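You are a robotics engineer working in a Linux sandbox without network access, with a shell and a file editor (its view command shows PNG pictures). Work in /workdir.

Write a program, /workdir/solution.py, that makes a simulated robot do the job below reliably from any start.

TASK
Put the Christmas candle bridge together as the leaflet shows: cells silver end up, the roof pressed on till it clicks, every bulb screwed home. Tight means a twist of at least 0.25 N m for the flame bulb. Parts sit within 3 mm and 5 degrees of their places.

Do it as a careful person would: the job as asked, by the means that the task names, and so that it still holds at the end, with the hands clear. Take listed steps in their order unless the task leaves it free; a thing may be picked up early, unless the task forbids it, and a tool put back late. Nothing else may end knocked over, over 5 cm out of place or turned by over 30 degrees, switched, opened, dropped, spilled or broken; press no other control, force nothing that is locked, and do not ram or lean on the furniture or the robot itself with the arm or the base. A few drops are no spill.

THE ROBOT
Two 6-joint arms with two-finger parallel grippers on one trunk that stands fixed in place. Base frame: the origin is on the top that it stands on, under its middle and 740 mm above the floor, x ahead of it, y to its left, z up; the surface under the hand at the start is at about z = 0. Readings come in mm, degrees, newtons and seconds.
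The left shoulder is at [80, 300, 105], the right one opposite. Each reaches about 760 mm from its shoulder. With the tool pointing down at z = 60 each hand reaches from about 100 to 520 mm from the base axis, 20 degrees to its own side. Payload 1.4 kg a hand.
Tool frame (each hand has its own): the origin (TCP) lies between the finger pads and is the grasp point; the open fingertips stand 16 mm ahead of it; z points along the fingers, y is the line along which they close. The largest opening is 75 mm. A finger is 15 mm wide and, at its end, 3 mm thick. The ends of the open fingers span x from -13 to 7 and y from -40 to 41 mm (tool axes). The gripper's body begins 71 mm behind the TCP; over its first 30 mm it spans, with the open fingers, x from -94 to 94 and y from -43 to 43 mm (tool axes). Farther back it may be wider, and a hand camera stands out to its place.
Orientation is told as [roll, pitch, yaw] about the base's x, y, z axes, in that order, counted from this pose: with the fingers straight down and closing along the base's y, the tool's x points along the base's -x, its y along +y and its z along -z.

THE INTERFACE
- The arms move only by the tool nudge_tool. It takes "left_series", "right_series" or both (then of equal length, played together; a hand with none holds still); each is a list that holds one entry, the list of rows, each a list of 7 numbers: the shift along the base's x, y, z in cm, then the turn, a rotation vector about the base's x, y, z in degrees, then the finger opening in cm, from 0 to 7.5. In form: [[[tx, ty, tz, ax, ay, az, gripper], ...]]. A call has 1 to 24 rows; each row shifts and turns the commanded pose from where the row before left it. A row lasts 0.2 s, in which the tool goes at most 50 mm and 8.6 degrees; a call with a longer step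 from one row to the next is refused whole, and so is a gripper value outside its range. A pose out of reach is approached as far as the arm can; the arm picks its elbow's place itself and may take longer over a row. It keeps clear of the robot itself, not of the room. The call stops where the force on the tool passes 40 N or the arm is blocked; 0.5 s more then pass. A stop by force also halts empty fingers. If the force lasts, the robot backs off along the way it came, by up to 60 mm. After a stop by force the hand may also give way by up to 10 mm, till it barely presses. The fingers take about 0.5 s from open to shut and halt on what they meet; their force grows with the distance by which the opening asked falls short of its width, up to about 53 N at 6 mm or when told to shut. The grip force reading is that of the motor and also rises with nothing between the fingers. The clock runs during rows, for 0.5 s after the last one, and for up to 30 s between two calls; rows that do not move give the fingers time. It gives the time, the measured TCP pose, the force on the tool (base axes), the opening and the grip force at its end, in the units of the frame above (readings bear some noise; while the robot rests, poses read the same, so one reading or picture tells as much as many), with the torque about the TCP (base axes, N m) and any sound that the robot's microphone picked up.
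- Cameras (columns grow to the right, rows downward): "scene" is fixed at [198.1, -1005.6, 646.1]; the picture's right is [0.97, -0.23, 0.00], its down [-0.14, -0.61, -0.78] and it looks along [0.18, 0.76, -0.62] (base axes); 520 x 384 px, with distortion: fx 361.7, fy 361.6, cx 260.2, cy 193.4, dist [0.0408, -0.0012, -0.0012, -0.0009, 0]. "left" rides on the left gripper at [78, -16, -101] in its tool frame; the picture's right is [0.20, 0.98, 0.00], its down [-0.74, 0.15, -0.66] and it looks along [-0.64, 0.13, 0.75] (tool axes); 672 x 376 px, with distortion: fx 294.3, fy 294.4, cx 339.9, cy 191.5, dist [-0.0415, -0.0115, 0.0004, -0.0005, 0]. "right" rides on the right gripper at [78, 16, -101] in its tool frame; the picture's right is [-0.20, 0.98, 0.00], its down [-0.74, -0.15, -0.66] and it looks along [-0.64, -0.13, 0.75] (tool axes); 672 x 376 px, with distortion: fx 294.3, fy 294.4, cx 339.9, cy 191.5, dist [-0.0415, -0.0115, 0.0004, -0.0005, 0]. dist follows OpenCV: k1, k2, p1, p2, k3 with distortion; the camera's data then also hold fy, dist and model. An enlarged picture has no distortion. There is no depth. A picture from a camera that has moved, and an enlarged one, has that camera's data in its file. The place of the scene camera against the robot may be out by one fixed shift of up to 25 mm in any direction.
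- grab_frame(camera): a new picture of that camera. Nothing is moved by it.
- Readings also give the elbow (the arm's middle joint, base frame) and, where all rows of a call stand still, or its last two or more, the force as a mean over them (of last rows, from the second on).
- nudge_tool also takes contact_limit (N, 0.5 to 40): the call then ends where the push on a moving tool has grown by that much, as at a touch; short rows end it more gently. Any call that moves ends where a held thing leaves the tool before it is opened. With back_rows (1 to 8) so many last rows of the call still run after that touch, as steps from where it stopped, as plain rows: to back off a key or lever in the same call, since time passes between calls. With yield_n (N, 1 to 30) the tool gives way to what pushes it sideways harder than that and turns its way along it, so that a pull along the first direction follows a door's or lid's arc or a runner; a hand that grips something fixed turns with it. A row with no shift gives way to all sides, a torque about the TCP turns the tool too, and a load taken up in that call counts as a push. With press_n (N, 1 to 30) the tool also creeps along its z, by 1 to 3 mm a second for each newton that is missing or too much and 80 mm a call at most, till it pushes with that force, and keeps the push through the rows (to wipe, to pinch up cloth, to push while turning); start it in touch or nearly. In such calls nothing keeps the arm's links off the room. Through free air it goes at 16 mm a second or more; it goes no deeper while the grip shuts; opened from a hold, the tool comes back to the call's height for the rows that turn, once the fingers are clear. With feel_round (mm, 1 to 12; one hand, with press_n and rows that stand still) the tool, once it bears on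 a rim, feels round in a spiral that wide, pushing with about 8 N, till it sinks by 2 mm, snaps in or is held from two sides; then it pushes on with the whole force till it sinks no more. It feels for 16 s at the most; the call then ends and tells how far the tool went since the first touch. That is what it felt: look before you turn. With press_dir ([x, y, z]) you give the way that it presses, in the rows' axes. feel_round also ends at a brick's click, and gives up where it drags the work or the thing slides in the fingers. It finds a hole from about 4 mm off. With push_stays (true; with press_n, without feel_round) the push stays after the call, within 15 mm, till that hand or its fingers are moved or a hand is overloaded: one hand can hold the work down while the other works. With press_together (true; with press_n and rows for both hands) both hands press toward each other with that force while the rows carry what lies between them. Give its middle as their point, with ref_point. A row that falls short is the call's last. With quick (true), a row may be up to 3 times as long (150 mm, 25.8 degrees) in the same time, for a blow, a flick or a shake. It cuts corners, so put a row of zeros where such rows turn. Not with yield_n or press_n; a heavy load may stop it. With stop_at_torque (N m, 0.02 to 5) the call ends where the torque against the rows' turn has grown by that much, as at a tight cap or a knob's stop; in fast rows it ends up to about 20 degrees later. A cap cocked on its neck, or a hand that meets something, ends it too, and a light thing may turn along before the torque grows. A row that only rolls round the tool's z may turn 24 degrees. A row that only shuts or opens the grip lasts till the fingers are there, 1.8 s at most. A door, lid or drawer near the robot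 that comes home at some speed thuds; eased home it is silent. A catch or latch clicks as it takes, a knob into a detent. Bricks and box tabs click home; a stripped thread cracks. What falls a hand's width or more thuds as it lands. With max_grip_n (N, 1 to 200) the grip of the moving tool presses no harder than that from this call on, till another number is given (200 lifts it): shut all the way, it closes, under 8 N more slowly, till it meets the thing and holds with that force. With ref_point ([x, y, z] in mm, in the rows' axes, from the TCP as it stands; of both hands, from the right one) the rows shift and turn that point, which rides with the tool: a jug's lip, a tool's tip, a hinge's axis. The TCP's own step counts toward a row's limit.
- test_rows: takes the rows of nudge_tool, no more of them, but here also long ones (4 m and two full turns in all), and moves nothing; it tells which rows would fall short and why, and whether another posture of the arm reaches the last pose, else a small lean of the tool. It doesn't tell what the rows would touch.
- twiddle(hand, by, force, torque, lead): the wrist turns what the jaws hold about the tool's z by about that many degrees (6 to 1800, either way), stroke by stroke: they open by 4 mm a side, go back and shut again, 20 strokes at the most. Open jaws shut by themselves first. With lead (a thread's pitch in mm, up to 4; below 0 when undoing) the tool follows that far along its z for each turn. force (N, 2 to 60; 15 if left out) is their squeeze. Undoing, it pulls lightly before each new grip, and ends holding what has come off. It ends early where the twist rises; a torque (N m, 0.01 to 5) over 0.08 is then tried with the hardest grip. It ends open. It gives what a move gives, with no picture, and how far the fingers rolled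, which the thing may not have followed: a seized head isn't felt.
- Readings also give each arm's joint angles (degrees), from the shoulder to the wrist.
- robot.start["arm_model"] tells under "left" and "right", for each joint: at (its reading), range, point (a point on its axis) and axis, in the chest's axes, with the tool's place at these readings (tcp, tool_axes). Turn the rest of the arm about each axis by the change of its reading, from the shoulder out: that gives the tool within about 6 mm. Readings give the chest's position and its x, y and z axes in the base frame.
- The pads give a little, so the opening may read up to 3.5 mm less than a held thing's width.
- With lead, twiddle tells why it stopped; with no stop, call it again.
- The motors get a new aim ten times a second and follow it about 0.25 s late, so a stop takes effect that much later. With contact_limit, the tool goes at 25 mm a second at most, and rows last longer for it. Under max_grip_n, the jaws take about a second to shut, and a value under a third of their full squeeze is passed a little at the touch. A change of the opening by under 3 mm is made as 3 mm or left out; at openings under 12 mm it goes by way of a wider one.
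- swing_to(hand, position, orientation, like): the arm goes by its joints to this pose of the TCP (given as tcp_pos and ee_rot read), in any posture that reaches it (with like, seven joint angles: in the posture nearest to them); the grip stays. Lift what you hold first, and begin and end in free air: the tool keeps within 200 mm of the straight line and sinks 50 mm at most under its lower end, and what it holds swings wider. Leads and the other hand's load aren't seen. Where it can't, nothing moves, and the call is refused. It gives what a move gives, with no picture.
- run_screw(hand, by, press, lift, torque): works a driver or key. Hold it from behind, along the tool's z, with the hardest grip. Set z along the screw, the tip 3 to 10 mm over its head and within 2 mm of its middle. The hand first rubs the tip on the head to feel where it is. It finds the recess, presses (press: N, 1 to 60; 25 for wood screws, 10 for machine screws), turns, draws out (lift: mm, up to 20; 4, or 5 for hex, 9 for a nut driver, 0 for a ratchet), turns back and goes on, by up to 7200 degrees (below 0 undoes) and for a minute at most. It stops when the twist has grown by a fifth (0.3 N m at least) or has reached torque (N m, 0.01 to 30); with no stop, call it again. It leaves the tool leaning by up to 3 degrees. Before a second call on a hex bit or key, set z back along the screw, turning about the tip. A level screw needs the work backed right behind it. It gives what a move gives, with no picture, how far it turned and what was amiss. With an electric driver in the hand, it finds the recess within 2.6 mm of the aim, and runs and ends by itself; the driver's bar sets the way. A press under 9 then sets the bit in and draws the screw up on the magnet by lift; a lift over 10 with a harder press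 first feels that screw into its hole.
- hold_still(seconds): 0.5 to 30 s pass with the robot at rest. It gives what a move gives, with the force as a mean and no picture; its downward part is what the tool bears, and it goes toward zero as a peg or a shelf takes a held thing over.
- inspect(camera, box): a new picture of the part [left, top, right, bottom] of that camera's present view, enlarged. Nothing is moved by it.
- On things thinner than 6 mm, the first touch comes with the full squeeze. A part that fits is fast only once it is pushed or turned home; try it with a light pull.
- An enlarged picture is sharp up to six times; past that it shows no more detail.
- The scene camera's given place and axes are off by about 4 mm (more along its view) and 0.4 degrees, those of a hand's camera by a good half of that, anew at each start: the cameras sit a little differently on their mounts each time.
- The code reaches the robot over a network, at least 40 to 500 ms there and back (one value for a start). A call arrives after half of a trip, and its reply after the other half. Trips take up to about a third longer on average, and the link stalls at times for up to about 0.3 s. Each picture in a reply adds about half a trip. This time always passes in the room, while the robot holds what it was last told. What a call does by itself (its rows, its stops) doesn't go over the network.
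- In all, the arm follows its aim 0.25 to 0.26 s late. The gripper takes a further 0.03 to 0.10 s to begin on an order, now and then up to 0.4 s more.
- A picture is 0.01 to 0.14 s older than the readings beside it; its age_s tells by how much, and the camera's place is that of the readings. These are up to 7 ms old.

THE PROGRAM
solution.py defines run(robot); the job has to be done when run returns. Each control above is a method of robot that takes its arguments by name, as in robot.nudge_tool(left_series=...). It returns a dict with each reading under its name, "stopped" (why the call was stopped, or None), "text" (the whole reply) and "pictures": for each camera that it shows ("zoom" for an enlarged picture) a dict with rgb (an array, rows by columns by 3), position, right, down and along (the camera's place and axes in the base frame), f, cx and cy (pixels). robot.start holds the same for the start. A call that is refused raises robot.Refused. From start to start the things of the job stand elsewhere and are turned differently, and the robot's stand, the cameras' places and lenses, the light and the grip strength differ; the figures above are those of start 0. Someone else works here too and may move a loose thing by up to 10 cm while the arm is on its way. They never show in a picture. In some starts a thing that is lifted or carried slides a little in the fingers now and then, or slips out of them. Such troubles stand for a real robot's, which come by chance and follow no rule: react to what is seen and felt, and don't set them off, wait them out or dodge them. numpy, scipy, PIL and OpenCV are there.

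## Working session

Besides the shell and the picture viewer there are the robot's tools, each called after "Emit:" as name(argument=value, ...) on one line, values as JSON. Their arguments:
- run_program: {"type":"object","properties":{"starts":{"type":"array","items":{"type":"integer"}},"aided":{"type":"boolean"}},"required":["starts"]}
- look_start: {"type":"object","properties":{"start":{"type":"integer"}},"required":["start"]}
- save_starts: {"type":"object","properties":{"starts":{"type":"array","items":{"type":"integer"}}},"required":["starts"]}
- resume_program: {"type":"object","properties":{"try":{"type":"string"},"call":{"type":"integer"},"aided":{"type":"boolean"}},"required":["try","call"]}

Start 0 reads:
t: 0.0
left_tcp_pos: [399.3, 296.6, 131.0]
left_ee_rot: [-0.5, -0.4, 0.5]
left_ft_force: [-2.0, -1.2, -0.9]
left_ft_torque: [-0.01, 0.01, 0.01]
left_finger_gap: 75.1
left_finger_force: 0.1
left_joint angles: [0.2, 24.8, 0.0, 72.8, 81.9, 89.5, 0.8]
left_elbow: [191.2, 299.0, 345.1]
right_tcp_pos: [399.9, -295.2, 130.7]
right_ee_rot: [0.9, -0.5, -1.0]
right_ft_force: [-0.1, 0.5, -0.5]
right_ft_torque: [0.04, 0.0, -0.02]
right_finger_gap: 75.1
right_finger_force: 0.0
right_joint angles: [0.3, 24.8, 0.0, 72.8, 81.8, 89.1, 1.2]
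right_elbow: [191.0, -298.9, 345.2]
chest position: [-0.1, -0.0, 105.1]
chest axes: [[1.0, 0.0, 0.0], [0.0, 1.0, 0.0], [0.0, 0.0, 1.0]]
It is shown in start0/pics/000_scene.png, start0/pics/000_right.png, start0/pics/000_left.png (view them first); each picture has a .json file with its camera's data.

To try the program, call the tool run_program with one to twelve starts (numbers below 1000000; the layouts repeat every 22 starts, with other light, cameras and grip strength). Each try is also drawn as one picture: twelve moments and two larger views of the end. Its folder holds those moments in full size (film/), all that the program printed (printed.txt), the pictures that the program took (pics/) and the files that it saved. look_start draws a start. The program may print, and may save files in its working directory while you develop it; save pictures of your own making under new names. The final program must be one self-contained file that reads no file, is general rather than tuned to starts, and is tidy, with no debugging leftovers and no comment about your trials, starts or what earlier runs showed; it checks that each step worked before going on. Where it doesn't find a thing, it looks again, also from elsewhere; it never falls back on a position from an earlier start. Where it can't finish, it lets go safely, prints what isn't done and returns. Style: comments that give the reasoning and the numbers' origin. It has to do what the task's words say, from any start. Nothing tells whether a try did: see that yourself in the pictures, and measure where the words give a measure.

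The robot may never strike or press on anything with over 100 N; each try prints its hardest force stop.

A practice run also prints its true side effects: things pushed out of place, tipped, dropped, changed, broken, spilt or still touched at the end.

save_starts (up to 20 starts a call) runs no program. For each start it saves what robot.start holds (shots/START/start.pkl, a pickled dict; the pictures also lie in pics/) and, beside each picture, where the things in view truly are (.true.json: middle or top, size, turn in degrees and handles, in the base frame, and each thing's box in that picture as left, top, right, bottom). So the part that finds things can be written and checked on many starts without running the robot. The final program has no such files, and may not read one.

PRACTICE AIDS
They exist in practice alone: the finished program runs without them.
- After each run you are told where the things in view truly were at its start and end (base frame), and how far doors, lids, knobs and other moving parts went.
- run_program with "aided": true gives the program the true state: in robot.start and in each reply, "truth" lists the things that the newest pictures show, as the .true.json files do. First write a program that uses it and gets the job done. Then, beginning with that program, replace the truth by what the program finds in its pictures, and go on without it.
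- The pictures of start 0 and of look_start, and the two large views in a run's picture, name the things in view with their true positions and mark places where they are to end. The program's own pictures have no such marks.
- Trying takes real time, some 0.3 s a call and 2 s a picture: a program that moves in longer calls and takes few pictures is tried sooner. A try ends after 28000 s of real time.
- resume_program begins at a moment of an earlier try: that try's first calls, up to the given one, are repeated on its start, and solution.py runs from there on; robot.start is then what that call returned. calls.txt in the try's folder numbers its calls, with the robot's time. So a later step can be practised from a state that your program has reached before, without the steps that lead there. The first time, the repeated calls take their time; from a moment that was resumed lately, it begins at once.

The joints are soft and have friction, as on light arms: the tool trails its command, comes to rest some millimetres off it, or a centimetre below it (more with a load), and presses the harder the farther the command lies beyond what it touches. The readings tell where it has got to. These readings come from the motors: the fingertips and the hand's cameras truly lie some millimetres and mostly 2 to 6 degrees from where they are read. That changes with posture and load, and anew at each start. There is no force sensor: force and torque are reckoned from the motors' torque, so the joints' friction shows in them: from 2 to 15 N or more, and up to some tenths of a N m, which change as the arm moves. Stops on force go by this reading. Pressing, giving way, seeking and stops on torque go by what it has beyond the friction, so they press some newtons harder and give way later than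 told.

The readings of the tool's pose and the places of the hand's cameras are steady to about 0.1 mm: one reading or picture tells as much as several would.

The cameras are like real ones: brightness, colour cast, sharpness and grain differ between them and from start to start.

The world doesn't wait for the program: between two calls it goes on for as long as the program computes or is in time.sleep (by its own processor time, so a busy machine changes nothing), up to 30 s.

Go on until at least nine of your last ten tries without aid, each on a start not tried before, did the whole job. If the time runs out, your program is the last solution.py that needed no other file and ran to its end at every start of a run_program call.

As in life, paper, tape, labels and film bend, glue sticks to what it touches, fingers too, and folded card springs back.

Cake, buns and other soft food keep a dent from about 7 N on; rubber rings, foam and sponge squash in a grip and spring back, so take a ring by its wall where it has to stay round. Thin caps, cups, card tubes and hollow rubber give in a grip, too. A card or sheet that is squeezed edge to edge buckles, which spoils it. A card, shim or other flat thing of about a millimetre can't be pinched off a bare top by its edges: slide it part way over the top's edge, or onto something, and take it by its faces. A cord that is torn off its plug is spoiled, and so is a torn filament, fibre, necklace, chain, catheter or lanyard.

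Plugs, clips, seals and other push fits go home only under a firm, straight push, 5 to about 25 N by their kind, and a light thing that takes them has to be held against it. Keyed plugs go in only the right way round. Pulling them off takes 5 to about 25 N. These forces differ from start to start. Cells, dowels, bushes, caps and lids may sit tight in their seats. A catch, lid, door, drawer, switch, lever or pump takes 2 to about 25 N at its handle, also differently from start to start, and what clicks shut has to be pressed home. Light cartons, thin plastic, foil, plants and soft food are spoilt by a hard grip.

```bash
cd /workdir; ls -laR . | head -50; nproc; free -g; python3 -c "import cv2, numpy, scipy; print(cv2.__version__, numpy.__version__, scipy.__version__)"; python3 --version
```

```text
.:
total 16
drwxr-xr-x  4 agent agent 4096 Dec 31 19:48 .
drwxr-xr-x 22 root  root  4096 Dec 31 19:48 ..
drwxr-xr-x  2 agent agent 4096 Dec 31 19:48 pics
drwxr-xr-x  3 agent agent 4096 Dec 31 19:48 start0

./pics:
total 8
drwxr-xr-x 2 agent agent 4096 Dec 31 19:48 .
drwxr-xr-x 4 agent agent 4096 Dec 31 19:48 ..

./start0:
total 12
drwxr-xr-x 3 agent agent 4096 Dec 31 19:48 .
drwxr-xr-x 4 agent agent 4096 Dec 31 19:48 ..
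drwxr-xr-x 2 agent agent 4096 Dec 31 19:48 pics

./start0/pics:
total 980
drwxr-xr-x 2 agent agent   4096 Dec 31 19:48 .
drwxr-xr-x 3 agent agent   4096 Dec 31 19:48 ..
-rw-r--r-- 1 agent agent    276 Jan  1  1970 000_left.json
-rw-r--r-- 1 agent agent 350984 Jan  1  1970 000_left.png
-rw-r--r-- 1 agent agent    277 Jan  1  1970 000_right.json
-rw-r--r-- 1 agent agent 313158 Jan  1  1970 000_right.png
-rw-r--r-- 1 agent agent    277 Jan  1  1970 000_scene.json
-rw-r--r-- 1 agent agent 313984 Jan  1  1970 000_scene.png
2
               total        used        free      shared  buff/cache   available
Mem:               3           0           3           0           0           3
Swap:              0           0           0
4.12.0 2.3.5 1.16.1
Python 3.13.15
```

View /workdir/start0/pics/000_scene.png

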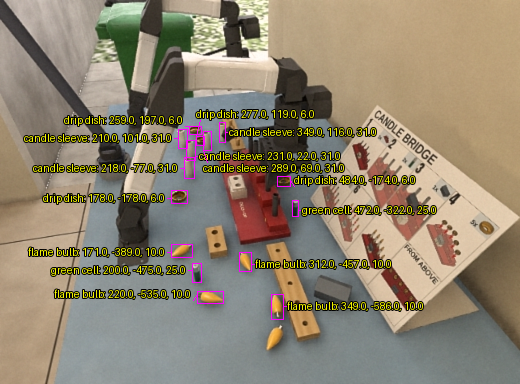

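View /workdir/start0/pics/000_right.png

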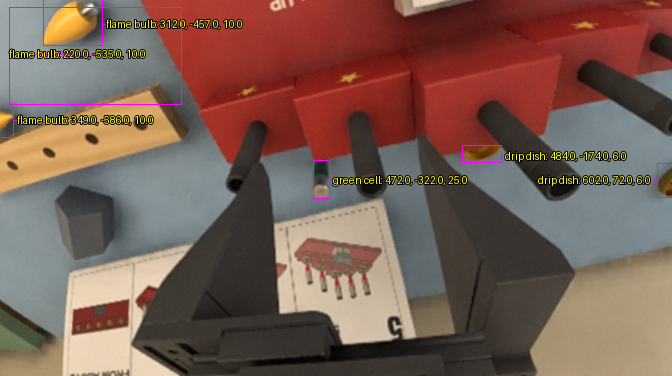

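View /workdir/start0/pics/000_left.png

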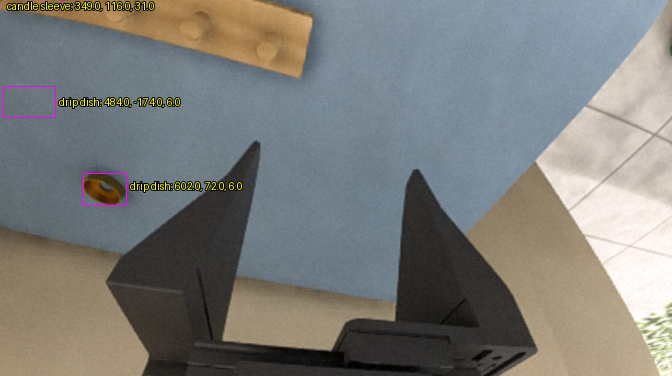

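Emit:
save_starts(starts=[0,1,2,3,4,5,6,7,8,9,10,11,12,13,14,15,16,17,18,19])

```text
shots/0: start.pkl, pics/000_scene.true.json, pics/000_right.true.json, pics/000_left.true.json
shots/1: start.pkl, pics/000_scene.true.json, pics/000_right.true.json, pics/000_left.true.json
shots/2: start.pkl, pics/000_scene.true.json, pics/000_right.true.json, pics/000_left.true.json
shots/3: start.pkl, pics/000_scene.true.json, pics/000_right.true.json, pics/000_left.true.json
shots/4: start.pkl, pics/000_scene.true.json, pics/000_right.true.json, pics/000_left.true.json
shots/5: start.pkl, pics/000_scene.true.json, pics/000_right.true.json, pics/000_left.true.json
shots/6: start.pkl, pics/000_scene.true.json, pics/000_right.true.json, pics/000_left.true.json
shots/7: start.pkl, pics/000_scene.true.json, pics/000_right.true.json, pics/000_left.true.json
shots/8: start.pkl, pics/000_scene.true.json, pics/000_right.true.json, pics/000_left.true.json
shots/9: start.pkl, pics/000_scene.true.json, pics/000_right.true.json, pics/000_left.true.json
shots/10: start.pkl, pics/000_scene.true.json, pics/000_right.true.json, pics/000_left.true.json
shots/11: start.pkl, pics/000_scene.true.json, pics/000_right.true.json, pics/000_left.true.json
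shots/12: start.pkl, pics/000_scene.true.json, pics/000_right.true.json, pics/000_left.true.json
shots/13: start.pkl, pics/000_scene.true.json, pics/000_right.true.json, pics/000_left.true.json
shots/14: start.pkl, pics/000_scene.true.json, pics/000_right.true.json, pics/000_left.true.json
shots/15: start.pkl, pics/000_scene.true.json, pics/000_right.true.json, pics/000_left.true.json
shots/16: start.pkl, pics/000_scene.true.json, pics/000_right.true.json, pics/000_left.true.json
shots/17: start.pkl, pics/000_scene.true.json, pics/000_right.true.json, pics/000_left.true.json
shots/18: start.pkl, pics/000_scene.true.json, pics/000_right.true.json, pics/000_left.true.json
shots/19: start.pkl, pics/000_scene.true.json, pics/000_right.true.json, pics/000_left.true.json
```

```bash
cd /workdir; cat start0/pics/*.json; ls -R shots | head -30
```

```text
{"position": [321.0, 280.3, 231.7], "right": [-0.2121, 0.9772, -0.0102], "down": [0.7328, 0.1659, 0.6599], "along": [0.6466, 0.1325, -0.7513], "f": 294.3, "cx": 339.9, "cy": 191.5, "fy": 294.4, "dist": [-0.0415, -0.0115, 0.0004, -0.0005, 0], "model": "radial", "age_s": 0.051}{"position": [322.2, -278.8, 230.5], "right": [0.2191, 0.9756, 0.0168], "down": [0.7303, -0.1754, 0.6603], "along": [0.6471, -0.1324, -0.7508], "f": 294.3, "cx": 339.9, "cy": 191.5, "fy": 294.4, "dist": [-0.0415, -0.0115, 0.0004, -0.0005, 0], "model": "radial", "age_s": 0.039}{"position": [198.1, -1005.6, 646.1], "right": [0.9731, -0.2302, 0.0], "down": [-0.1433, -0.6057, -0.7827], "along": [0.1802, 0.7617, -0.6224], "f": 361.7, "cx": 260.2, "cy": 193.4, "fy": 361.6, "dist": [0.0408, -0.0012, -0.0012, -0.0009, 0], "model": "radial", "age_s": 0.105}shots:
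0
1
10
11
12
13
14
15
16
17
18
19
2
3
4
5
6
7
8
9

shots/0:
pics
start.pkl

shots/0/pics:
000_left.json
000_left.png
000_left.true.json
```

```bash
cd /workdir; cat shots/0/pics/000_scene.true.json; echo; python3 -c "
import pickle
s=pickle.load(open('shots/0/start.pkl','rb'))
for k,v in s.items():
    if k=='pictures':
        for c,p in v.items(): print(c,{a:(b.shape if a=='rgb' else b) for a,b in p.items()})
    else: print(k,':',v)
"
```

```text
{"time_s": 0.0, "things": [{"name": "drip dish", "centre": [259.0, 197.0, 6.0], "size": [42.0, 40.0, 12.0], "yaw": 6.0, "tilt": 0, "foot_top_z": [0.0, 12.0], "box": [189, 126, 201, 134]}, {"name": "candle sleeve", "centre": [231.0, 22.0, 31.0], "size": [22.0, 22.0, 62.0], "yaw": -140.0, "tilt": 0, "foot_top_z": [0.0, 62.0], "box": [186, 140, 195, 160]}, {"name": "drip dish", "centre": [602.0, 72.0, 6.0], "size": [42.0, 40.0, 12.0], "yaw": -150.0, "tilt": 0, "foot_top_z": [0.0, 12.0]}, {"name": "candle sleeve", "centre": [349.0, 116.0, 31.0], "size": [22.0, 22.0, 62.0], "yaw": 28.0, "tilt": 0, "foot_top_z": [0.0, 62.0], "box": [219, 122, 225, 142]}, {"name": "drip dish", "centre": [277.0, 119.0, 6.0], "size": [42.0, 40.0, 12.0], "yaw": -6.0, "tilt": 0, "foot_top_z": [0.0, 12.0], "box": [196, 136, 204, 145]}, {"name": "candle sleeve", "centre": [289.0, 69.0, 31.0], "size": [22.0, 22.0, 62.0], "yaw": 10.0, "tilt": 0, "foot_top_z": [0.0, 62.0], "box": [203, 131, 211, 150]}, {"name": "drip dish", "centre": [178.0, -178.0, 6.0], "size": [42.0, 40.0, 12.0], "yaw": 67.0, "tilt": 0, "foot_top_z": [0.0, 12.0], "box": [171, 190, 187, 203]}, {"name": "candle sleeve", "centre": [210.0, 101.0, 31.0], "size": [22.0, 22.0, 62.0], "yaw": 149.0, "tilt": 0, "foot_top_z": [0.0, 62.0], "box": [178, 129, 187, 148]}, {"name": "drip dish", "centre":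 [484.0, -174.0, 6.0], "size": [42.0, 40.0, 12.0], "yaw": -148.0, "tilt": 0, "foot_top_z": [0.0, 12.0], "box": [277, 176, 290, 186]}, {"name": "candle sleeve", "centre": [218.0, -77.0, 31.0], "size": [22.0, 22.0, 62.0], "yaw": -45.0, "tilt": 0, "foot_top_z": [0.0, 62.0], "box": [184, 157, 194, 178]}, {"name": "green cell", "centre": [472.0, -322.0, 25.0], "size": [14.0, 14.0, 50.0], "yaw": 45.0, "tilt": 0, "foot_top_z": [0.0, 50.0], "box": [292, 200, 298, 216]}, {"name": "green cell", "centre": [200.0, -475.0, 25.0], "size": [14.0, 14.0, 50.0], "yaw": -53.0, "tilt": 0, "foot_top_z": [0.0, 50.0], "box": [192, 263, 201, 282]}, {"name": "flame bulb", "centre": [349.0, -586.0, 10.0], "size": [21.0, 21.0, 54.0], "yaw": 82.0, "tilt": 90, "foot_top_z": [0.0, 21.0], "box": [271, 294, 283, 319]}, {"name": "flame bulb", "centre": [312.0, -457.0, 10.0], "size": [21.0, 21.0, 54.0], "yaw": -82.0, "tilt": 90, "foot_top_z": [0.0, 21.0], "box": [239, 252, 251, 271]}, {"name": "flame bulb", "centre": [171.0, -389.0, 10.0], "size": [21.0, 21.0, 54.0], "yaw": -153.0, "tilt": 90, "foot_top_z": [0.0, 21.0], "box": [171, 244, 192, 257]}, {"name": "flame bulb", "centre": [220.0, -535.0, 10.0], "size": [21.0, 21.0, 54.0], "yaw": -28.0, "tilt": 90, "foot_top_z": [0.0, 21.0], "box": [197, 291, 223, 303]}]}
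stopped : None
text : t: 0.0
left_tcp_pos: [399.3, 296.6, 131.0]
left_ee_rot: [-0.5, -0.4, 0.5]
left_ft_force: [-2.0, -1.2, -0.9]
left_ft_torque: [-0.01, 0.01, 0.01]
left_finger_gap: 75.1
left_finger_force: 0.1
left_joint angles: [0.2, 24.8, 0.0, 72.8, 81.9, 89.5, 0.8]
left_elbow: [191.2, 299.0, 345.1]
right_tcp_pos: [399.9, -295.2, 130.7]
right_ee_rot: [0.9, -0.5, -1.0]
right_ft_force: [-0.1, 0.5, -0.5]
right_ft_torque: [0.04, 0.0, -0.02]
right_finger_gap: 75.1
right_finger_force: 0.0
right_joint angles: [0.3, 24.8, 0.0, 72.8, 81.8, 89.1, 1.2]
right_elbow: [191.0, -298.9, 345.2]
chest position: [-0.1, -0.0, 105.1]
chest axes: [[1.0, 0.0, 0.0], [0.0, 1.0, 0.0], [0.0, 0.0, 1.0]]
t : 0.0
left_tcp_pos : [399.3, 296.6, 131.0]
left_ee_rot : [-0.5, -0.4, 0.5]
left_ft_force : [-2.0, -1.2, -0.9]
left_ft_torque : [-0.01, 0.01, 0.01]
left_finger_gap : 75.1
left_finger_force : 0.1
left_joint angles : [0.2, 24.8, 0.0, 72.8, 81.9, 89.5, 0.8]
left_elbow : [191.2, 299.0, 345.1]
right_tcp_pos : [399.9, -295.2, 130.7]
right_ee_rot : [0.9, -0.5, -1.0]
right_ft_force : [-0.1, 0.5, -0.5]
right_ft_torque : [0.04, 0.0, -0.02]
right_finger_gap : 75.1
right_finger_force : 0.0
right_joint angles : [0.3, 24.8, 0.0, 72.8, 81.8, 89.1, 1.2]
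right_elbow : [191.0, -298.9, 345.2]
chest position : [-0.1, -0.0, 105.1]
chest axes : [[1.0, 0.0, 0.0], [0.0, 1.0, 0.0], [0.0, 0.0, 1.0]]
scene {'position': array([  198.1, -1005.6,   646.1]), 'right': array([ 0.9731, -0.2302,  0.    ]), 'down': array([-0.1433, -0.6057, -0.7827]), 'along': array([ 0.1802,  0.7617, -0.6224]), 'f': 361.7, 'cx': 260.2, 'cy': 193.4, 'fy': 361.6, 'dist': array([ 0.0408, -0.0012, -0.0012, -0.0009,  0.    ]), 'model': 'radial', 'age_s': 0.105, 'rgb': (384, 520, 3)}
right {'position': array([ 322.2, -278.8,  230.5]), 'right': array([0.2191, 0.9756, 0.0168]), 'down': array([ 0.7303, -0.1754,  0.6603]), 'along': array([ 0.6471, -0.1324, -0.7508]), 'f': 294.3, 'cx': 339.9, 'cy': 191.5, 'fy': 294.4, 'dist': array([-0.0415, -0.0115,  0.0004, -0.0005,  0.    ]), 'model': 'radial', 'age_s': 0.039, 'rgb': (376, 672, 3)}
left {'position': array([321. , 280.3, 231.7]), 'right': array([-0.2121,  0.9772, -0.0102]), 'down': array([0.7328, 0.1659, 0.6599]), 'along': array([ 0.6466,  0.1325, -0.7513]), 'f': 294.3, 'cx': 339.9, 'cy': 191.5, 'fy': 294.4, 'dist': array([-0.0415, -0.0115,  0.0004, -0.0005,  0.    ]), 'model': 'radial', 'age_s': 0.051, 'rgb': (376, 672, 3)}
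arm_model : {'left': {'at': [0.22, 24.84, 0.0, 72.83, 81.94, 89.52, 0.77], 'range': [[-148.0, 173.0], [-88.0, 118.0], [0.0, 0.0], [2.0, 175.0], [-88.0, 88.0], [2.0, 178.0], [-118.0, 118.0]], 'point': [[60.0, 300.0, -40.9], [80.0, 299.9, 0.0], [80.0, 299.9, 0.0], [190.9, 299.5, 239.6], [441.7, 298.5, 266.3], [481.7, 298.4, 192.6], [442.5, 298.2, 157.0]], 'axis': [[0.0, 0.0, -1.0], [0.0039, 1.0, 0.0], [0.0, 0.0, 0.0], [0.0039, 1.0, 0.0], [0.0039, 1.0, 0.0], [1.0, -0.0039, 0.0067], [-0.0066, 0.0084, 0.9999]], 'slides': [False, False, False, False, False, False, False], 'tcp': [399.3, 296.7, 25.8], 'tool_axes': [[-0.9999, -0.0095, -0.0066], [-0.0095, 0.9999, -0.0084], [0.0066, -0.0084, -0.9999]]}, 'right': {'at': [0.25, 24.84, 0.0, 72.84, 81.85, 89.1, 1.2], 'range': [[-148.0, 173.0], [-88.0, 118.0], [0.0, 0.0], [2.0, 175.0], [-88.0, 88.0], [2.0, 178.0], [-118.0, 118.0]], 'point': [[60.0, -300.0, -40.9], [80.0, -299.9, 0.0], [80.0, -299.9, 0.0], [190.9, -299.4, 239.6], [441.7, -298.3, 266.4], [481.8, -298.1, 192.7], [442.6, -297.8, 157.1]], 'axis': [[0.0, 0.0, 1.0], [-0.0044, 1.0, 0.0], [0.0, 0.0, 0.0], [-0.0044, 1.0, 0.0], [-0.0044, 1.0, 0.0], [-1.0, -0.0044, -0.0083], [0.0082, 0.0158, -0.9998]], 'slides': [False, False, False, False, False, False, False], 'tcp': [399.7, -295.0, 25.7], 'tool_axes': [[-0.9998, 0.0166, -0.008], [0.0165, 0.9997, 0.0159], [0.0082, 0.0158, -0.9998]]}}
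```

Emit:
look_start(start=1)

```text
t: 0.0
left_tcp_pos: [398.9, 296.3, 130.1]
left_ee_rot: [-0.5, -0.3, 0.4]
left_ft_force: [-0.3, -0.5, 0.1]
left_ft_torque: [-0.01, -0.01, 0.0]
left_finger_gap: 75.0
left_finger_force: 0.0
left_joint angles: [0.3, 24.8, 0.0, 73.0, 81.8, 89.5, 0.7]
left_elbow: [191.1, 299.0, 345.0]
right_tcp_pos: [399.4, -298.4, 130.6]
right_ee_rot: [-0.1, -0.3, -0.4]
right_ft_force: [-0.8, -0.2, -0.5]
right_ft_torque: [-0.01, -0.02, 0.02]
right_finger_gap: 75.0
right_finger_force: 0.1
right_joint angles: [0.2, 24.9, 0.0, 72.8, 82.0, 90.1, 0.6]
right_elbow: [190.8, -299.0, 343.9]
chest position: [-0.1, 0.1, 105.1]
chest axes: [[1.0, 0.0, 0.0], [0.0, 1.0, 0.0], [0.0, 0.0, 1.0]]
pictures: runs/002_start1/pics/000_scene.png, runs/002_start1/pics/000_right.png, runs/002_start1/pics/000_left.png
```

```bash
cd /workdir; mkdir -p tmp; cat > tools.py <<'E'
import cv2, numpy as np, sys
def sheet(paths, out, cols=3, scale=1.0, labels=None):
    ims=[cv2.imread(p) if isinstance(p,str) else p for p in paths]
    h=max(i.shape[0] for i in ims); w=max(i.shape[1] for i in ims)
    rows=(len(ims)+cols-1)//cols
    S=np.zeros((rows*h,cols*w,3),np.uint8)
    for k,i in enumerate(ims):
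        i=i.copy()
        lab=labels[k] if labels else (paths[k] if isinstance(paths[k],str) else str(k))
        cv2.putText(i,str(lab)[-40:],(3,14),0,0.5,(0,0,0),3);cv2.putText(i,str(lab)[-40:],(3,14),0,0.5,(0,255,255),1)
        S[k//cols*h:k//cols*h+i.shape[0],k%cols*w:k%cols*w+i.shape[1]]=i
    if scale!=1: S=cv2.resize(S,None,fx=scale,fy=scale,interpolation=cv2.INTER_AREA if scale<1 else cv2.INTER_CUBIC)
    cv2.imwrite(out,S)
if __name__=='__main__':
    sheet(sys.argv[4:],sys.argv[1],int(sys.argv[2]),float(sys.argv[3]))
E
python3 tools.py tmp/a.png 3 1 shots/{0,1,2,3,4,5,6,7,8}/pics/000_scene.png
python3 tools.py tmp/b.png 3 1 shots/{9,10,11,12,13,14,15,16,17}/pics/000_scene.png
```

```text
(no output)
```

View /workdir/tmp/a.png

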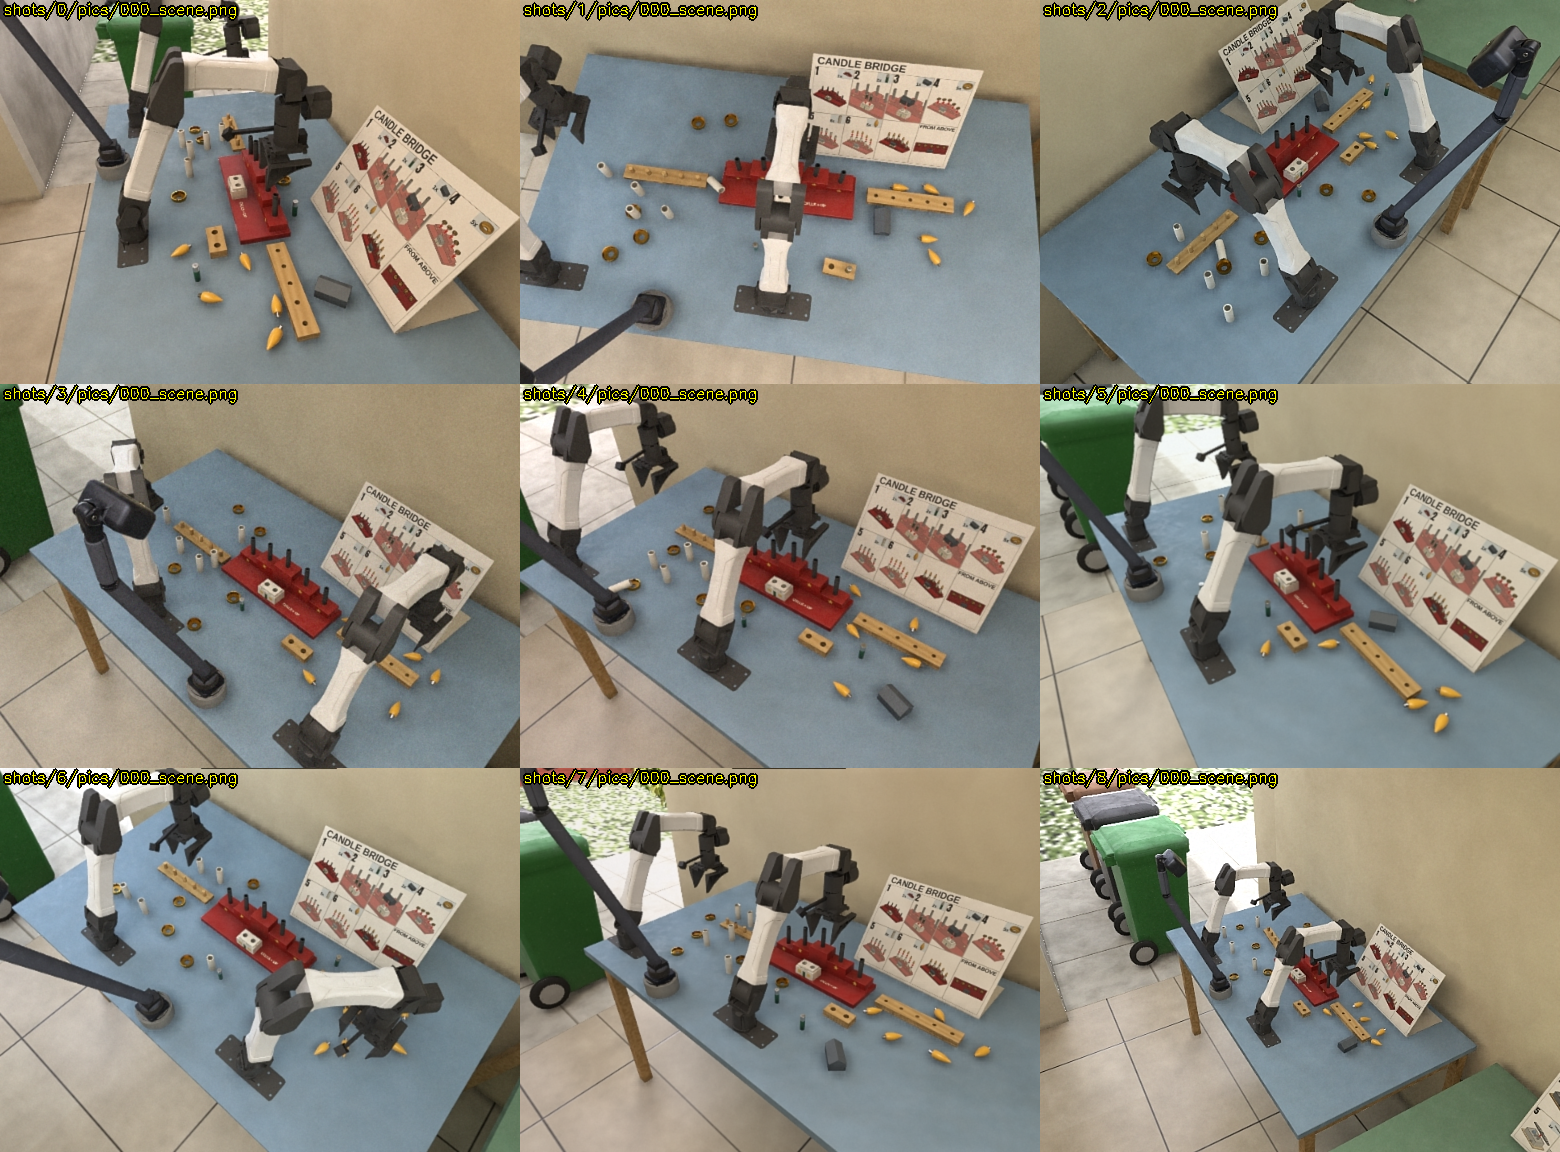

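View /workdir/tmp/b.png

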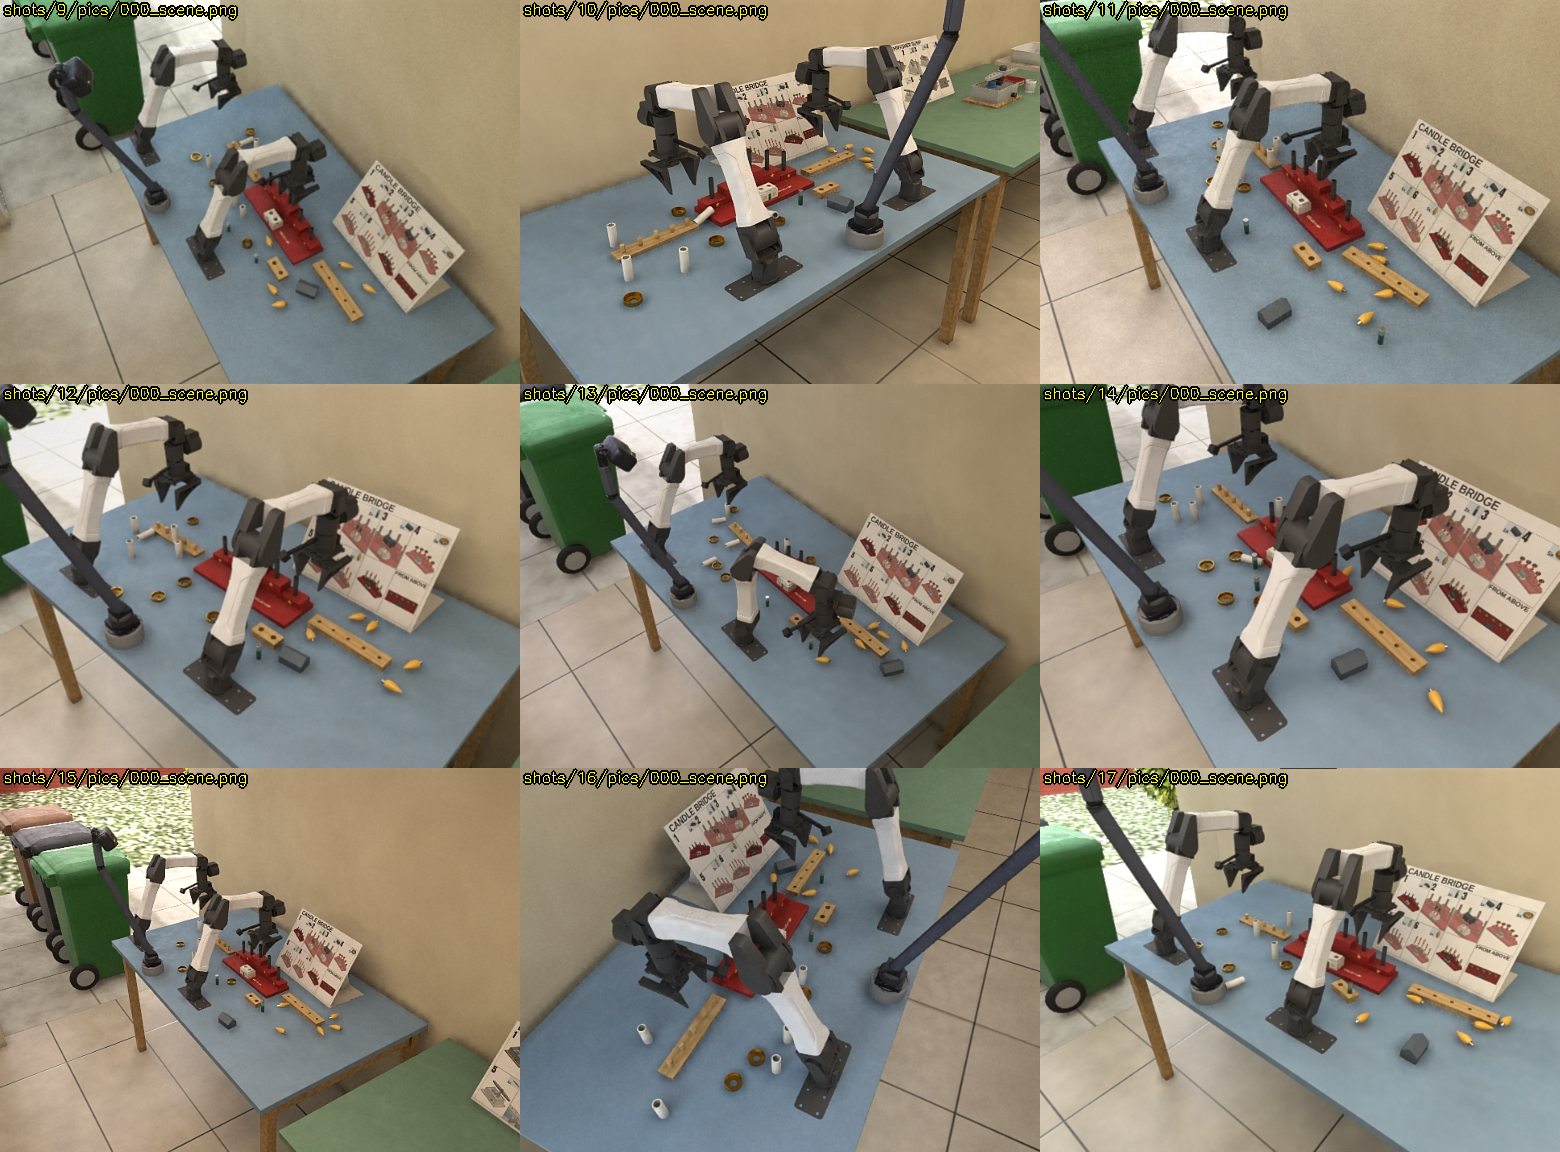

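View /workdir/runs/002_start1/pics/000_scene.png

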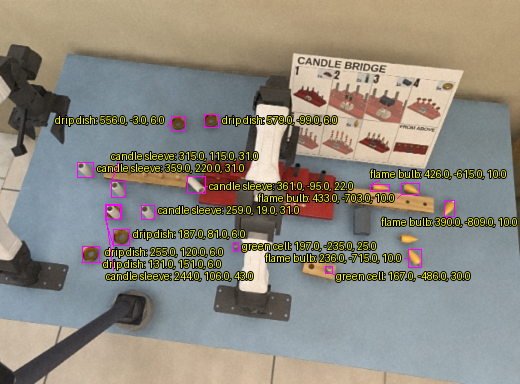

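Emit:
save_starts(starts=[20,21,22,23,24,25,26,27,28,29,30,31,32,33,34,35,36,37,38,39])

```text
shots/20: start.pkl, pics/000_scene.true.json, pics/000_right.true.json, pics/000_left.true.json
shots/21: start.pkl, pics/000_scene.true.json, pics/000_right.true.json, pics/000_left.true.json
shots/22: start.pkl, pics/000_scene.true.json, pics/000_right.true.json, pics/000_left.true.json
shots/23: start.pkl, pics/000_scene.true.json, pics/000_right.true.json, pics/000_left.true.json
shots/24: start.pkl, pics/000_scene.true.json, pics/000_right.true.json, pics/000_left.true.json
shots/25: start.pkl, pics/000_scene.true.json, pics/000_right.true.json, pics/000_left.true.json
shots/26: start.pkl, pics/000_scene.true.json, pics/000_right.true.json, pics/000_left.true.json
shots/27: start.pkl, pics/000_scene.true.json, pics/000_right.true.json, pics/000_left.true.json
shots/28: start.pkl, pics/000_scene.true.json, pics/000_right.true.json, pics/000_left.true.json
shots/29: start.pkl, pics/000_scene.true.json, pics/000_right.true.json, pics/000_left.true.json
shots/30: start.pkl, pics/000_scene.true.json, pics/000_right.true.json, pics/000_left.true.json
shots/31: start.pkl, pics/000_scene.true.json, pics/000_right.true.json, pics/000_left.true.json
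shots/32: start.pkl, pics/000_scene.true.json, pics/000_right.true.json, pics/000_left.true.json
shots/33: start.pkl, pics/000_scene.true.json, pics/000_right.true.json, pics/000_left.true.json
shots/34: start.pkl, pics/000_scene.true.json, pics/000_right.true.json, pics/000_left.true.json
shots/35: start.pkl, pics/000_scene.true.json, pics/000_right.true.json, pics/000_left.true.json
shots/36: start.pkl, pics/000_scene.true.json, pics/000_right.true.json, pics/000_left.true.json
shots/37: start.pkl, pics/000_scene.true.json, pics/000_right.true.json, pics/000_left.true.json
shots/38: start.pkl, pics/000_scene.true.json, pics/000_right.true.json, pics/000_left.true.json
shots/39: start.pkl, pics/000_scene.true.json, pics/000_right.true.json, pics/000_left.true.json
```

```bash
cd /workdir; cat > truth.py <<'E'
import json,glob,sys
for s in range(0,24):
    T={}
    for f in glob.glob(f'shots/{s}/pics/*.true.json'):
        for t in json.load(open(f))['things']:
            T[(t['name'],tuple(t['centre']))]=t
    print('---',s)
    for n in sorted(set(k[0] for k in T)):
        print('  ',n,' '.join(f"({t['centre'][0]:.0f},{t['centre'][1]:.0f},{t['centre'][2]:.0f}"+(f" t{t['tilt']} y{t['yaw']:.0f})" if t['tilt'] else ')') for k,t in T.items() if k[0]==n))
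E
python3 truth.py
```

```text
--- 0
   candle sleeve (231,22,31) (349,116,31) (289,69,31) (210,101,31) (218,-77,31)
   drip dish (259,197,6) (602,72,6) (277,119,6) (178,-178,6) (484,-174,6)
   flame bulb (349,-586,10 t90 y82) (312,-457,10 t90 y-82) (171,-389,10 t90 y-153) (220,-535,10 t90 y-28)
   green cell (472,-322,25) (200,-475,25)
--- 1
   candle sleeve (361,-95,22 t68 y-130) (359,220,31) (315,115,31) (259,19,31) (244,106,43)
   drip dish (255,120,6) (131,151,6) (579,-99,6) (556,-3,6) (187,81,6)
   flame bulb (433,-703,10 t90 y-25) (390,-809,10 t90 y150) (426,-615,10 t90 y-91) (236,-715,10 t90 y36)
   green cell (197,-235,25) (167,-486,30)
--- 2
   candle sleeve (328,340,10 t90 y55) (278,430,31) (449,378,31) (174,466,31) (192,313,31)
   drip dish (287,371,6) (453,471,6) (270,239,6) (232,-13,6) (119,-74,6)
   flame bulb (269,-270,10 t90 y-149) (349,-396,10 t90 y-1) (411,-519,10 t90 y-66) (229,-248,10 t90 y7)
   green cell (285,51,25) (329,-492,25)
--- 3
   candle sleeve (314,320,31) (278,442,31) (452,339,31) (269,337,31) (339,587,31)
   drip dish (551,459,6) (523,325,6) (213,395,6) (113,184,6) (260,178,6)
   flame bulb (433,-127,10 t90 y118) (443,-395,10 t90 y11) (456,-319,10 t90 y125) (290,-374,10 t90 y10)
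   green cell (250,129,25) (323,-214,25)
--- 4
   candle sleeve (85,86,18 t106 y48) (269,-77,31) (303,25,31) (211,85,31) (192,9,31)
   drip dish (298,95,6) (116,73,6) (532,161,6) (250,-255,6) (195,-135,6)
   flame bulb (463,-661,10 t90 y12) (482,-471,10 t90 y-117) (178,-604,10 t90 y79) (347,-538,10 t90 y-114)
   green cell (194,-290,25) (292,-593,25)
--- 5
   candle sleeve (565,71,31) (375,37,43) (375,316,31) (229,114,31)
   drip dish (299,280,6) (76,112,6) (465,284,6) (570,40,6) (223,56,6)
   flame bulb (182,-379,10 t90 y45) (377,-682,10 t90 y-23) (388,-741,10 t90 y-162) (319,-449,10 t90 y155) (458,-700,10 t90 y-51)
   green cell (128,-111,25) (246,-271,25)
--- 6
   candle sleeve (221,396,31) (465,291,31) (476,207,31) (209,-15,31) (217,302,31)
   drip dish (213,450,6) (173,58,6) (539,110,6) (318,248,6) (213,188,6)
   flame bulb (356,-568,10 t90 y-88) (265,-462,10 t90 y-151) (461,-529,10 t90 y30) (347,-416,10 t90 y-125)
   green cell (201,-58,25) (465,-294,25)
--- 7
   candle sleeve (333,53,31) (249,94,31) (193,-89,31) (459,156,31) (451,75,31)
   drip dish (262,169,6) (262,-260,6) (146,130,6) (383,239,6) (262,-75,6)
   flame bulb (301,-747,10 t90 y-89) (283,-628,10 t90 y-42) (445,-686,10 t90 y-131) (335,-540,10 t90 y-40)
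   green cell (188,-305,25) (154,-429,25)
--- 8
   candle sleeve (379,400,31) (450,135,10 t90 y-96) (206,78,31) (187,397,31) (169,253,31)
   cottage roof (308,-551,21)
   drip dish (605,270,6) (289,434,6) (288,239,6) (93,68,6) (245,20,6)
   flame bulb (413,-595,10 t90 y-63) (450,-466,10 t90 y-25) (464,-561,10 t90 y-169) (339,-351,10 t90 y-77) (480,-378,10 t90 y-1)
--- 9
   candle sleeve (259,-148,31) (451,122,10 t90 y93) (468,65,31) (259,-214,31) (257,81,31)
   drip dish (228,145,6) (591,-10,6) (493,167,6) (214,-332,6) (234,-18,6)
   flame bulb (195,-598,10 t90 y159) (203,-539,10 t90 y104) (286,-365,10 t90 y80) (487,-693,10 t90 y-66)
   green cell (182,-246,25) (207,-413,25)
--- 10
   candle sleeve (274,538,31) (367,256,23 t67 y-36) (212,423,31) (255,110,19 t106 y79) (433,494,31)
   drip dish (461,279,6) (193,572,6) (258,295,6) (223,106,6)
   flame bulb (277,-376,10 t90 y-21) (365,-486,10 t90 y177) (319,-410,10 t90 y30) (441,-462,10 t90 y-81) (466,-389,10 t90 y8)
   green cell (258,-19,25) (201,-309,25)
--- 11
   candle sleeve (378,-64,43) (486,-186,31) (436,2,31) (265,77,43) (276,-63,31)
   drip dish (343,276,6) (284,147,6) (251,-122,6) (183,-42,6) (261,61,6)
   flame bulb (347,-687,10 t90 y155) (435,-547,10 t90 y133) (264,-720,10 t90 y9) (263,-606,10 t90 y112)
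   green cell (167,-306,25) (255,-785,25)
--- 12
   candle sleeve (332,181,31) (320,400,31) (228,293,31) (327,355,10 t90 y90) (370,245,43)
   drip dish (499,310,6) (158,64,6) (255,61,6) (82,169,6) (209,-119,6)
   flame bulb (338,-611,10 t90 y-89) (433,-611,10 t90 y155) (483,-409,10 t90 y142) (340,-359,10 t90 y55) (480,-459,10 t90 y180)
   green cell (189,-312,25)
--- 13
   candle sleeve (437,329,31) (488,-27,31) (376,314,10 t90 y65) (191,111,10 t90 y-92) (330,146,10 t90 y-98)
   drip dish (286,222,6) (478,341,6) (202,72,6) (518,-142,6) (189,-4,6)
   flame bulb (467,-684,10 t90 y53) (356,-580,10 t90 y-93) (453,-552,10 t90 y170) (209,-547,10 t90 y136)
   green cell (225,-225,25) (216,-479,25)
--- 14
   candle sleeve (205,371,31) (252,345,31) (478,209,31) (287,59,10 t90 y-149) (307,419,31)
   drip dish (174,113,6) (220,504,6) (156,-30,6) (223,-92,6) (261,103,6)
   flame bulb (468,-133,10 t90 y21) (485,-292,10 t90 y-57) (461,-447,10 t90 y158) (359,-534,10 t90 y-114)
   green cell (282,35,25) (241,-42,25)
--- 15
   candle sleeve (194,-51,31) (377,237,31) (480,-243,31)
   cottage roof (84,-544,21)
   drip dish (218,151,6) (591,57,6) (254,-297,6) (117,-72,6) (531,-40,6)
   flame bulb (468,-759,10 t90 y-1) (231,-713,10 t90 y106) (360,-802,10 t90 y-106) (423,-817,10 t90 y128) (340,-579,10 t90 y-17)
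   green cell (194,-270,25) (249,-557,25)
--- 16
   candle sleeve (176,257,31) (344,537,31) (485,408,31) (166,339,31) (216,79,31)
   drip dish (240,411,6) (221,335,6) (193,120,6) (205,-58,6)
   flame bulb (337,-251,10 t90 y37) (363,-497,10 t90 y114) (247,-410,10 t90 y-128) (476,-264,10 t90 y121) (440,-522,10 t90 y155)
   green cell (254,-70,25) (326,-325,25)
--- 17
   candle sleeve (268,-21,31) (78,-28,10 t90 y-106) (475,90,31) (338,135,31)
   cottage roof (174,-569,21)
   drip dish (140,239,6) (267,250,6) (122,49,6) (252,-86,6)
   flame bulb (290,-651,10 t90 y64) (363,-670,10 t90 y-69) (354,-489,10 t90 y89) (191,-413,10 t90 y-8) (422,-713,10 t90 y-12)
   green cell (514,-192,25) (248,-333,30)
--- 18
   candle sleeve (332,477,31) (475,222,31) (264,615,31) (446,605,10 t90 y99)
   cottage roof (249,-298,21)
   drip dish (471,461,6) (124,434,6) (226,557,6) (582,294,6) (249,253,6)
   flame bulb (412,-395,10 t90 y-35) (325,-183,10 t90 y-95) (185,-208,10 t90 y122) (437,-267,10 t90 y-104) (430,-338,10 t90 y-119)
   green cell (131,-68,25)
--- 19
   candle sleeve (475,176,31) (439,520,31) (342,312,31) (328,263,10 t90 y90) (242,-54,31)
   drip dish (546,241,6) (263,270,6) (309,465,6) (273,362,6) (529,21,6)
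   flame bulb (464,-395,10 t90 y10) (483,-106,10 t90 y11) (413,-386,36) (395,-507,10 t90 y-54)
   green cell (200,-53,25) (518,-252,25)
--- 20
   candle sleeve (13,-134,31) (15,105,31) (107,-42,31) (105,-189,31)
   drip dish (135,219,6) (208,-275,6) (138,-125,6) (311,178,6) (320,-300,6)
   flame bulb (700,-601,10 t90 y-162) (538,-408,10 t90 y147) (355,-339,10 t90 y-61) (725,-402,10 t90 y152) (638,-363,10 t90 y134)
   green cell (163,-347,25) (386,-492,25)
--- 21
   candle sleeve (437,62,31) (303,17,31) (478,-304,31) (481,65,43)
   drip dish (336,273,6) (551,-107,6) (72,-101,6) (150,85,6) (490,-366,6)
   flame bulb (328,-542,10 t90 y67) (193,-538,10 t90 y105) (453,-694,10 t90 y60) (218,-618,10 t90 y128) (478,-737,10 t90 y168)
   green cell (204,-149,25) (155,-456,25)
--- 22
   candle sleeve (231,22,31) (349,116,31) (289,69,31) (210,101,31) (218,-77,31)
   drip dish (259,197,6) (602,72,6) (277,119,6) (484,-174,6)
   flame bulb (349,-586,10 t90 y82) (312,-457,10 t90 y-82) (171,-389,10 t90 y-153) (220,-535,10 t90 y-28) (326,-652,10 t90 y-134)
   green cell (472,-322,25) (200,-475,25)
--- 23
   candle sleeve (360,-95,22 t68 y-127) (359,220,31) (315,115,31) (259,19,31) (244,106,43)
   drip dish (255,120,6) (131,151,6) (579,-99,6) (556,-3,6) (187,81,6)
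   flame bulb (433,-703,10 t90 y-25) (390,-809,10 t90 y150) (426,-615,10 t90 y-91) (236,-715,10 t90 y36)
   green cell (197,-235,25) (167,-486,30)
```

```bash
cd /workdir; cat > solution.py <<'E'
import numpy as np, cv2
def run(robot):
    print(robot.start.get('truth'))
    print([m for m in dir(robot)])
    for b in ([290,45,470,175],[290,50,380,115],[375,55,465,120],[290,105,380,170],[370,105,460,170]):
        r=robot.inspect(camera='scene',box=b)
        p=r['pictures']['zoom']
        print({k:(v.shape if k=='rgb' else v) for k,v in p.items()})
    print(r['text'])
E
```

```text
(no output)
```

Emit:
run_program(starts=[1], aided=true)

```text
start 1: the program ran to its end; ended at 3 s after 5 calls; force stops 0; side effects: none; picture: runs/004_start1/film.png
truly, at the start (base frame, mm): drip dish middle [255.0, 120.0, 6.0], turned -81.0 degrees; candle sleeve middle [361.0, -95.0, 22.0], turned -130.0 degrees; drip dish middle [131.0, 151.0, 6.0], turned -84.0 degrees; candle sleeve middle [359.0, 220.0, 31.0], turned -7.0 degrees; drip dish middle [579.0, -99.0, 6.0], turned 53.0 degrees; candle sleeve middle [315.0, 115.0, 31.0], turned -70.0 degrees; drip dish middle [556.0, -3.0, 6.0], turned -81.0 degrees; candle sleeve middle [259.0, 19.0, 31.0], turned 122.0 degrees; drip dish middle [187.0, 81.0, 6.0], turned -23.0 degrees; candle sleeve middle [244.0, 106.0, 43.0], turned 8.0 degrees; green cell middle [197.0, -235.0, 25.0], turned 117.0 degrees; green cell middle [167.0, -486.0, 30.0], turned -96.0 degrees; flame bulb middle [433.0, -703.0, 10.0], turned -25.0 degrees; flame bulb middle [390.0, -809.0, 10.0], turned 150.0 degrees; flame bulb middle [426.0, -615.0, 10.0], turned -91.0 degrees; flame bulb middle [236.0, -715.0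, 10.0], turned 36.0 degrees
truly, at the end (base frame, mm): drip dish middle [255.0, 120.0, 6.0], turned -81.0 degrees; candle sleeve middle [361.0, -95.0, 22.0], turned -130.0 degrees; drip dish middle [131.0, 151.0, 6.0], turned -84.0 degrees; candle sleeve middle [359.0, 220.0, 31.0], turned -7.0 degrees; drip dish middle [579.0, -99.0, 6.0], turned 53.0 degrees; candle sleeve middle [315.0, 115.0, 31.0], turned -70.0 degrees; drip dish middle [556.0, -3.0, 6.0], turned -81.0 degrees; candle sleeve middle [259.0, 19.0, 31.0], turned 122.0 degrees; drip dish middle [187.0, 81.0, 6.0], turned -23.0 degrees; candle sleeve middle [244.0, 106.0, 43.0], turned 8.0 degrees; green cell middle [197.0, -235.0, 25.0], turned 117.0 degrees; green cell middle [167.0, -486.0, 30.0], turned -96.0 degrees; flame bulb middle [433.0, -703.0, 10.0], turned -25.0 degrees; flame bulb middle [390.0, -809.0, 10.0], turned 150.0 degrees; flame bulb middle [426.0, -615.0, 10.0], turned -91.0 degrees; flame bulb middle [236.0, -715.0, 10.0], turned 36.0 degrees
'green cell', 'centre': [167.0, -486.0, 30.0], 'size': [14.0, 14.0, 50.0], 'yaw': -96.0, 'tilt': 0, 'foot_top_z': [5.0, 55.0]}, {'name': 'flame bulb', 'centre': [433.0, -703.0, 10.0], 'size': [21.0, 21.0, 54.0], 'yaw': -25.0, 'tilt': 90, 'foot_top_z': [-2.0, 22.0]}, {'name': 'flame bulb', 'centre': [390.0, -809.0, 10.0], 'size': [21.0, 21.0, 54.0], 'yaw': 150.0, 'tilt': 90, 'foot_top_z': [0.0, 21.0]}, {'name': 'flame bulb', 'centre': [426.0, -615.0, 10.0], 'size': [21.0, 21.0, 54.0], 'yaw': -91.0, 'tilt': 90, 'foot_top_z': [0.0, 21.0]}, {'name': 'flame bulb', 'centre': [236.0, -715.0, 10.0], 'size': [21.0, 21.0, 54.0], 'yaw': 36.0, 'tilt': 90, 'foot_top_z': [0.0, 21.0]}]
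['Refused', '__class__', '__copy__', '__deepcopy__', '__delattr__', '__dict__', '__dir__', '__doc__', '__eq__', '__firstlineno__', '__format__', '__ge__', '__getattr__', '__getattribute__', '__getstate__', '__gt__', '__hash__', '__init__', '__init_subclass__', '__le__', '__lt__', '__module__', '__ne__', '__new__', '__reduce__', '__reduce_ex__', '__repr__', '__setattr__', '__sizeof__', '__static_attributes__', '__str__', '__subclasshook__', '__weakref__', '_answer', '_n', 'start']
{'position': array([ -54.6, -315.6, 1155.3]), 'right': array([ 0.1302, -0.9915,  0.    ]), 'down': array([-0.9298, -0.1221, -0.3472]), 'along': array([ 0.3442,  0.0452, -0.9378]), 'f': 1249.1, 'cx': -86.6, 'cy': 434.1, 'age_s': 0.032, 'rgb': (385, 520, 3)}
{'position': array([ -54.6, -315.6, 1155.3]), 'right': array([ 0.1302, -0.9915,  0.    ]), 'down': array([-0.9298, -0.1221, -0.3472]), 'along': array([ 0.3442,  0.0452, -0.9378]), 'f': 2486.0, 'cx': -172.2, 'cy': 832.8, 'age_s': 0.042, 'rgb': (385, 520, 3)}
{'position': array([ -54.6, -315.6, 1155.3]), 'right': array([ 0.1302, -0.9915,  0.    ]), 'down': array([-0.9298, -0.1221, -0.3472]), 'along': array([ 0.3442,  0.0452, -0.9378]), 'f': 2508.5, 'cx': -667.8, 'cy': 807.1, 'age_s': 0.041, 'rgb': (385, 520, 3)}
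{'position': array([ -54.6, -315.6, 1155.3]), 'right': array([ 0.1302, -0.9915,  0.    ]), 'down': array([-0.9298, -0.1221, -0.3472]), 'along': array([ 0.3442,  0.0452, -0.9378]), 'f': 2483.8, 'cx': -172.5, 'cy': 515.6, 'age_s': 0.035, 'rgb': (385, 520, 3)}
{'position': array([ -54.6, -315.6, 1155.3]), 'right': array([ 0.1302, -0.9915,  0.    ]), 'down': array([-0.9298, -0.1221, -0.3472]), 'along': array([ 0.3442,  0.0452, -0.9378]), 'f': 2506.2, 'cx': -640.0, 'cy': 517.6, 'age_s': 0.024, 'rgb': (385, 520, 3)}
5.85 times; it has an f, cx and cy of its own
```

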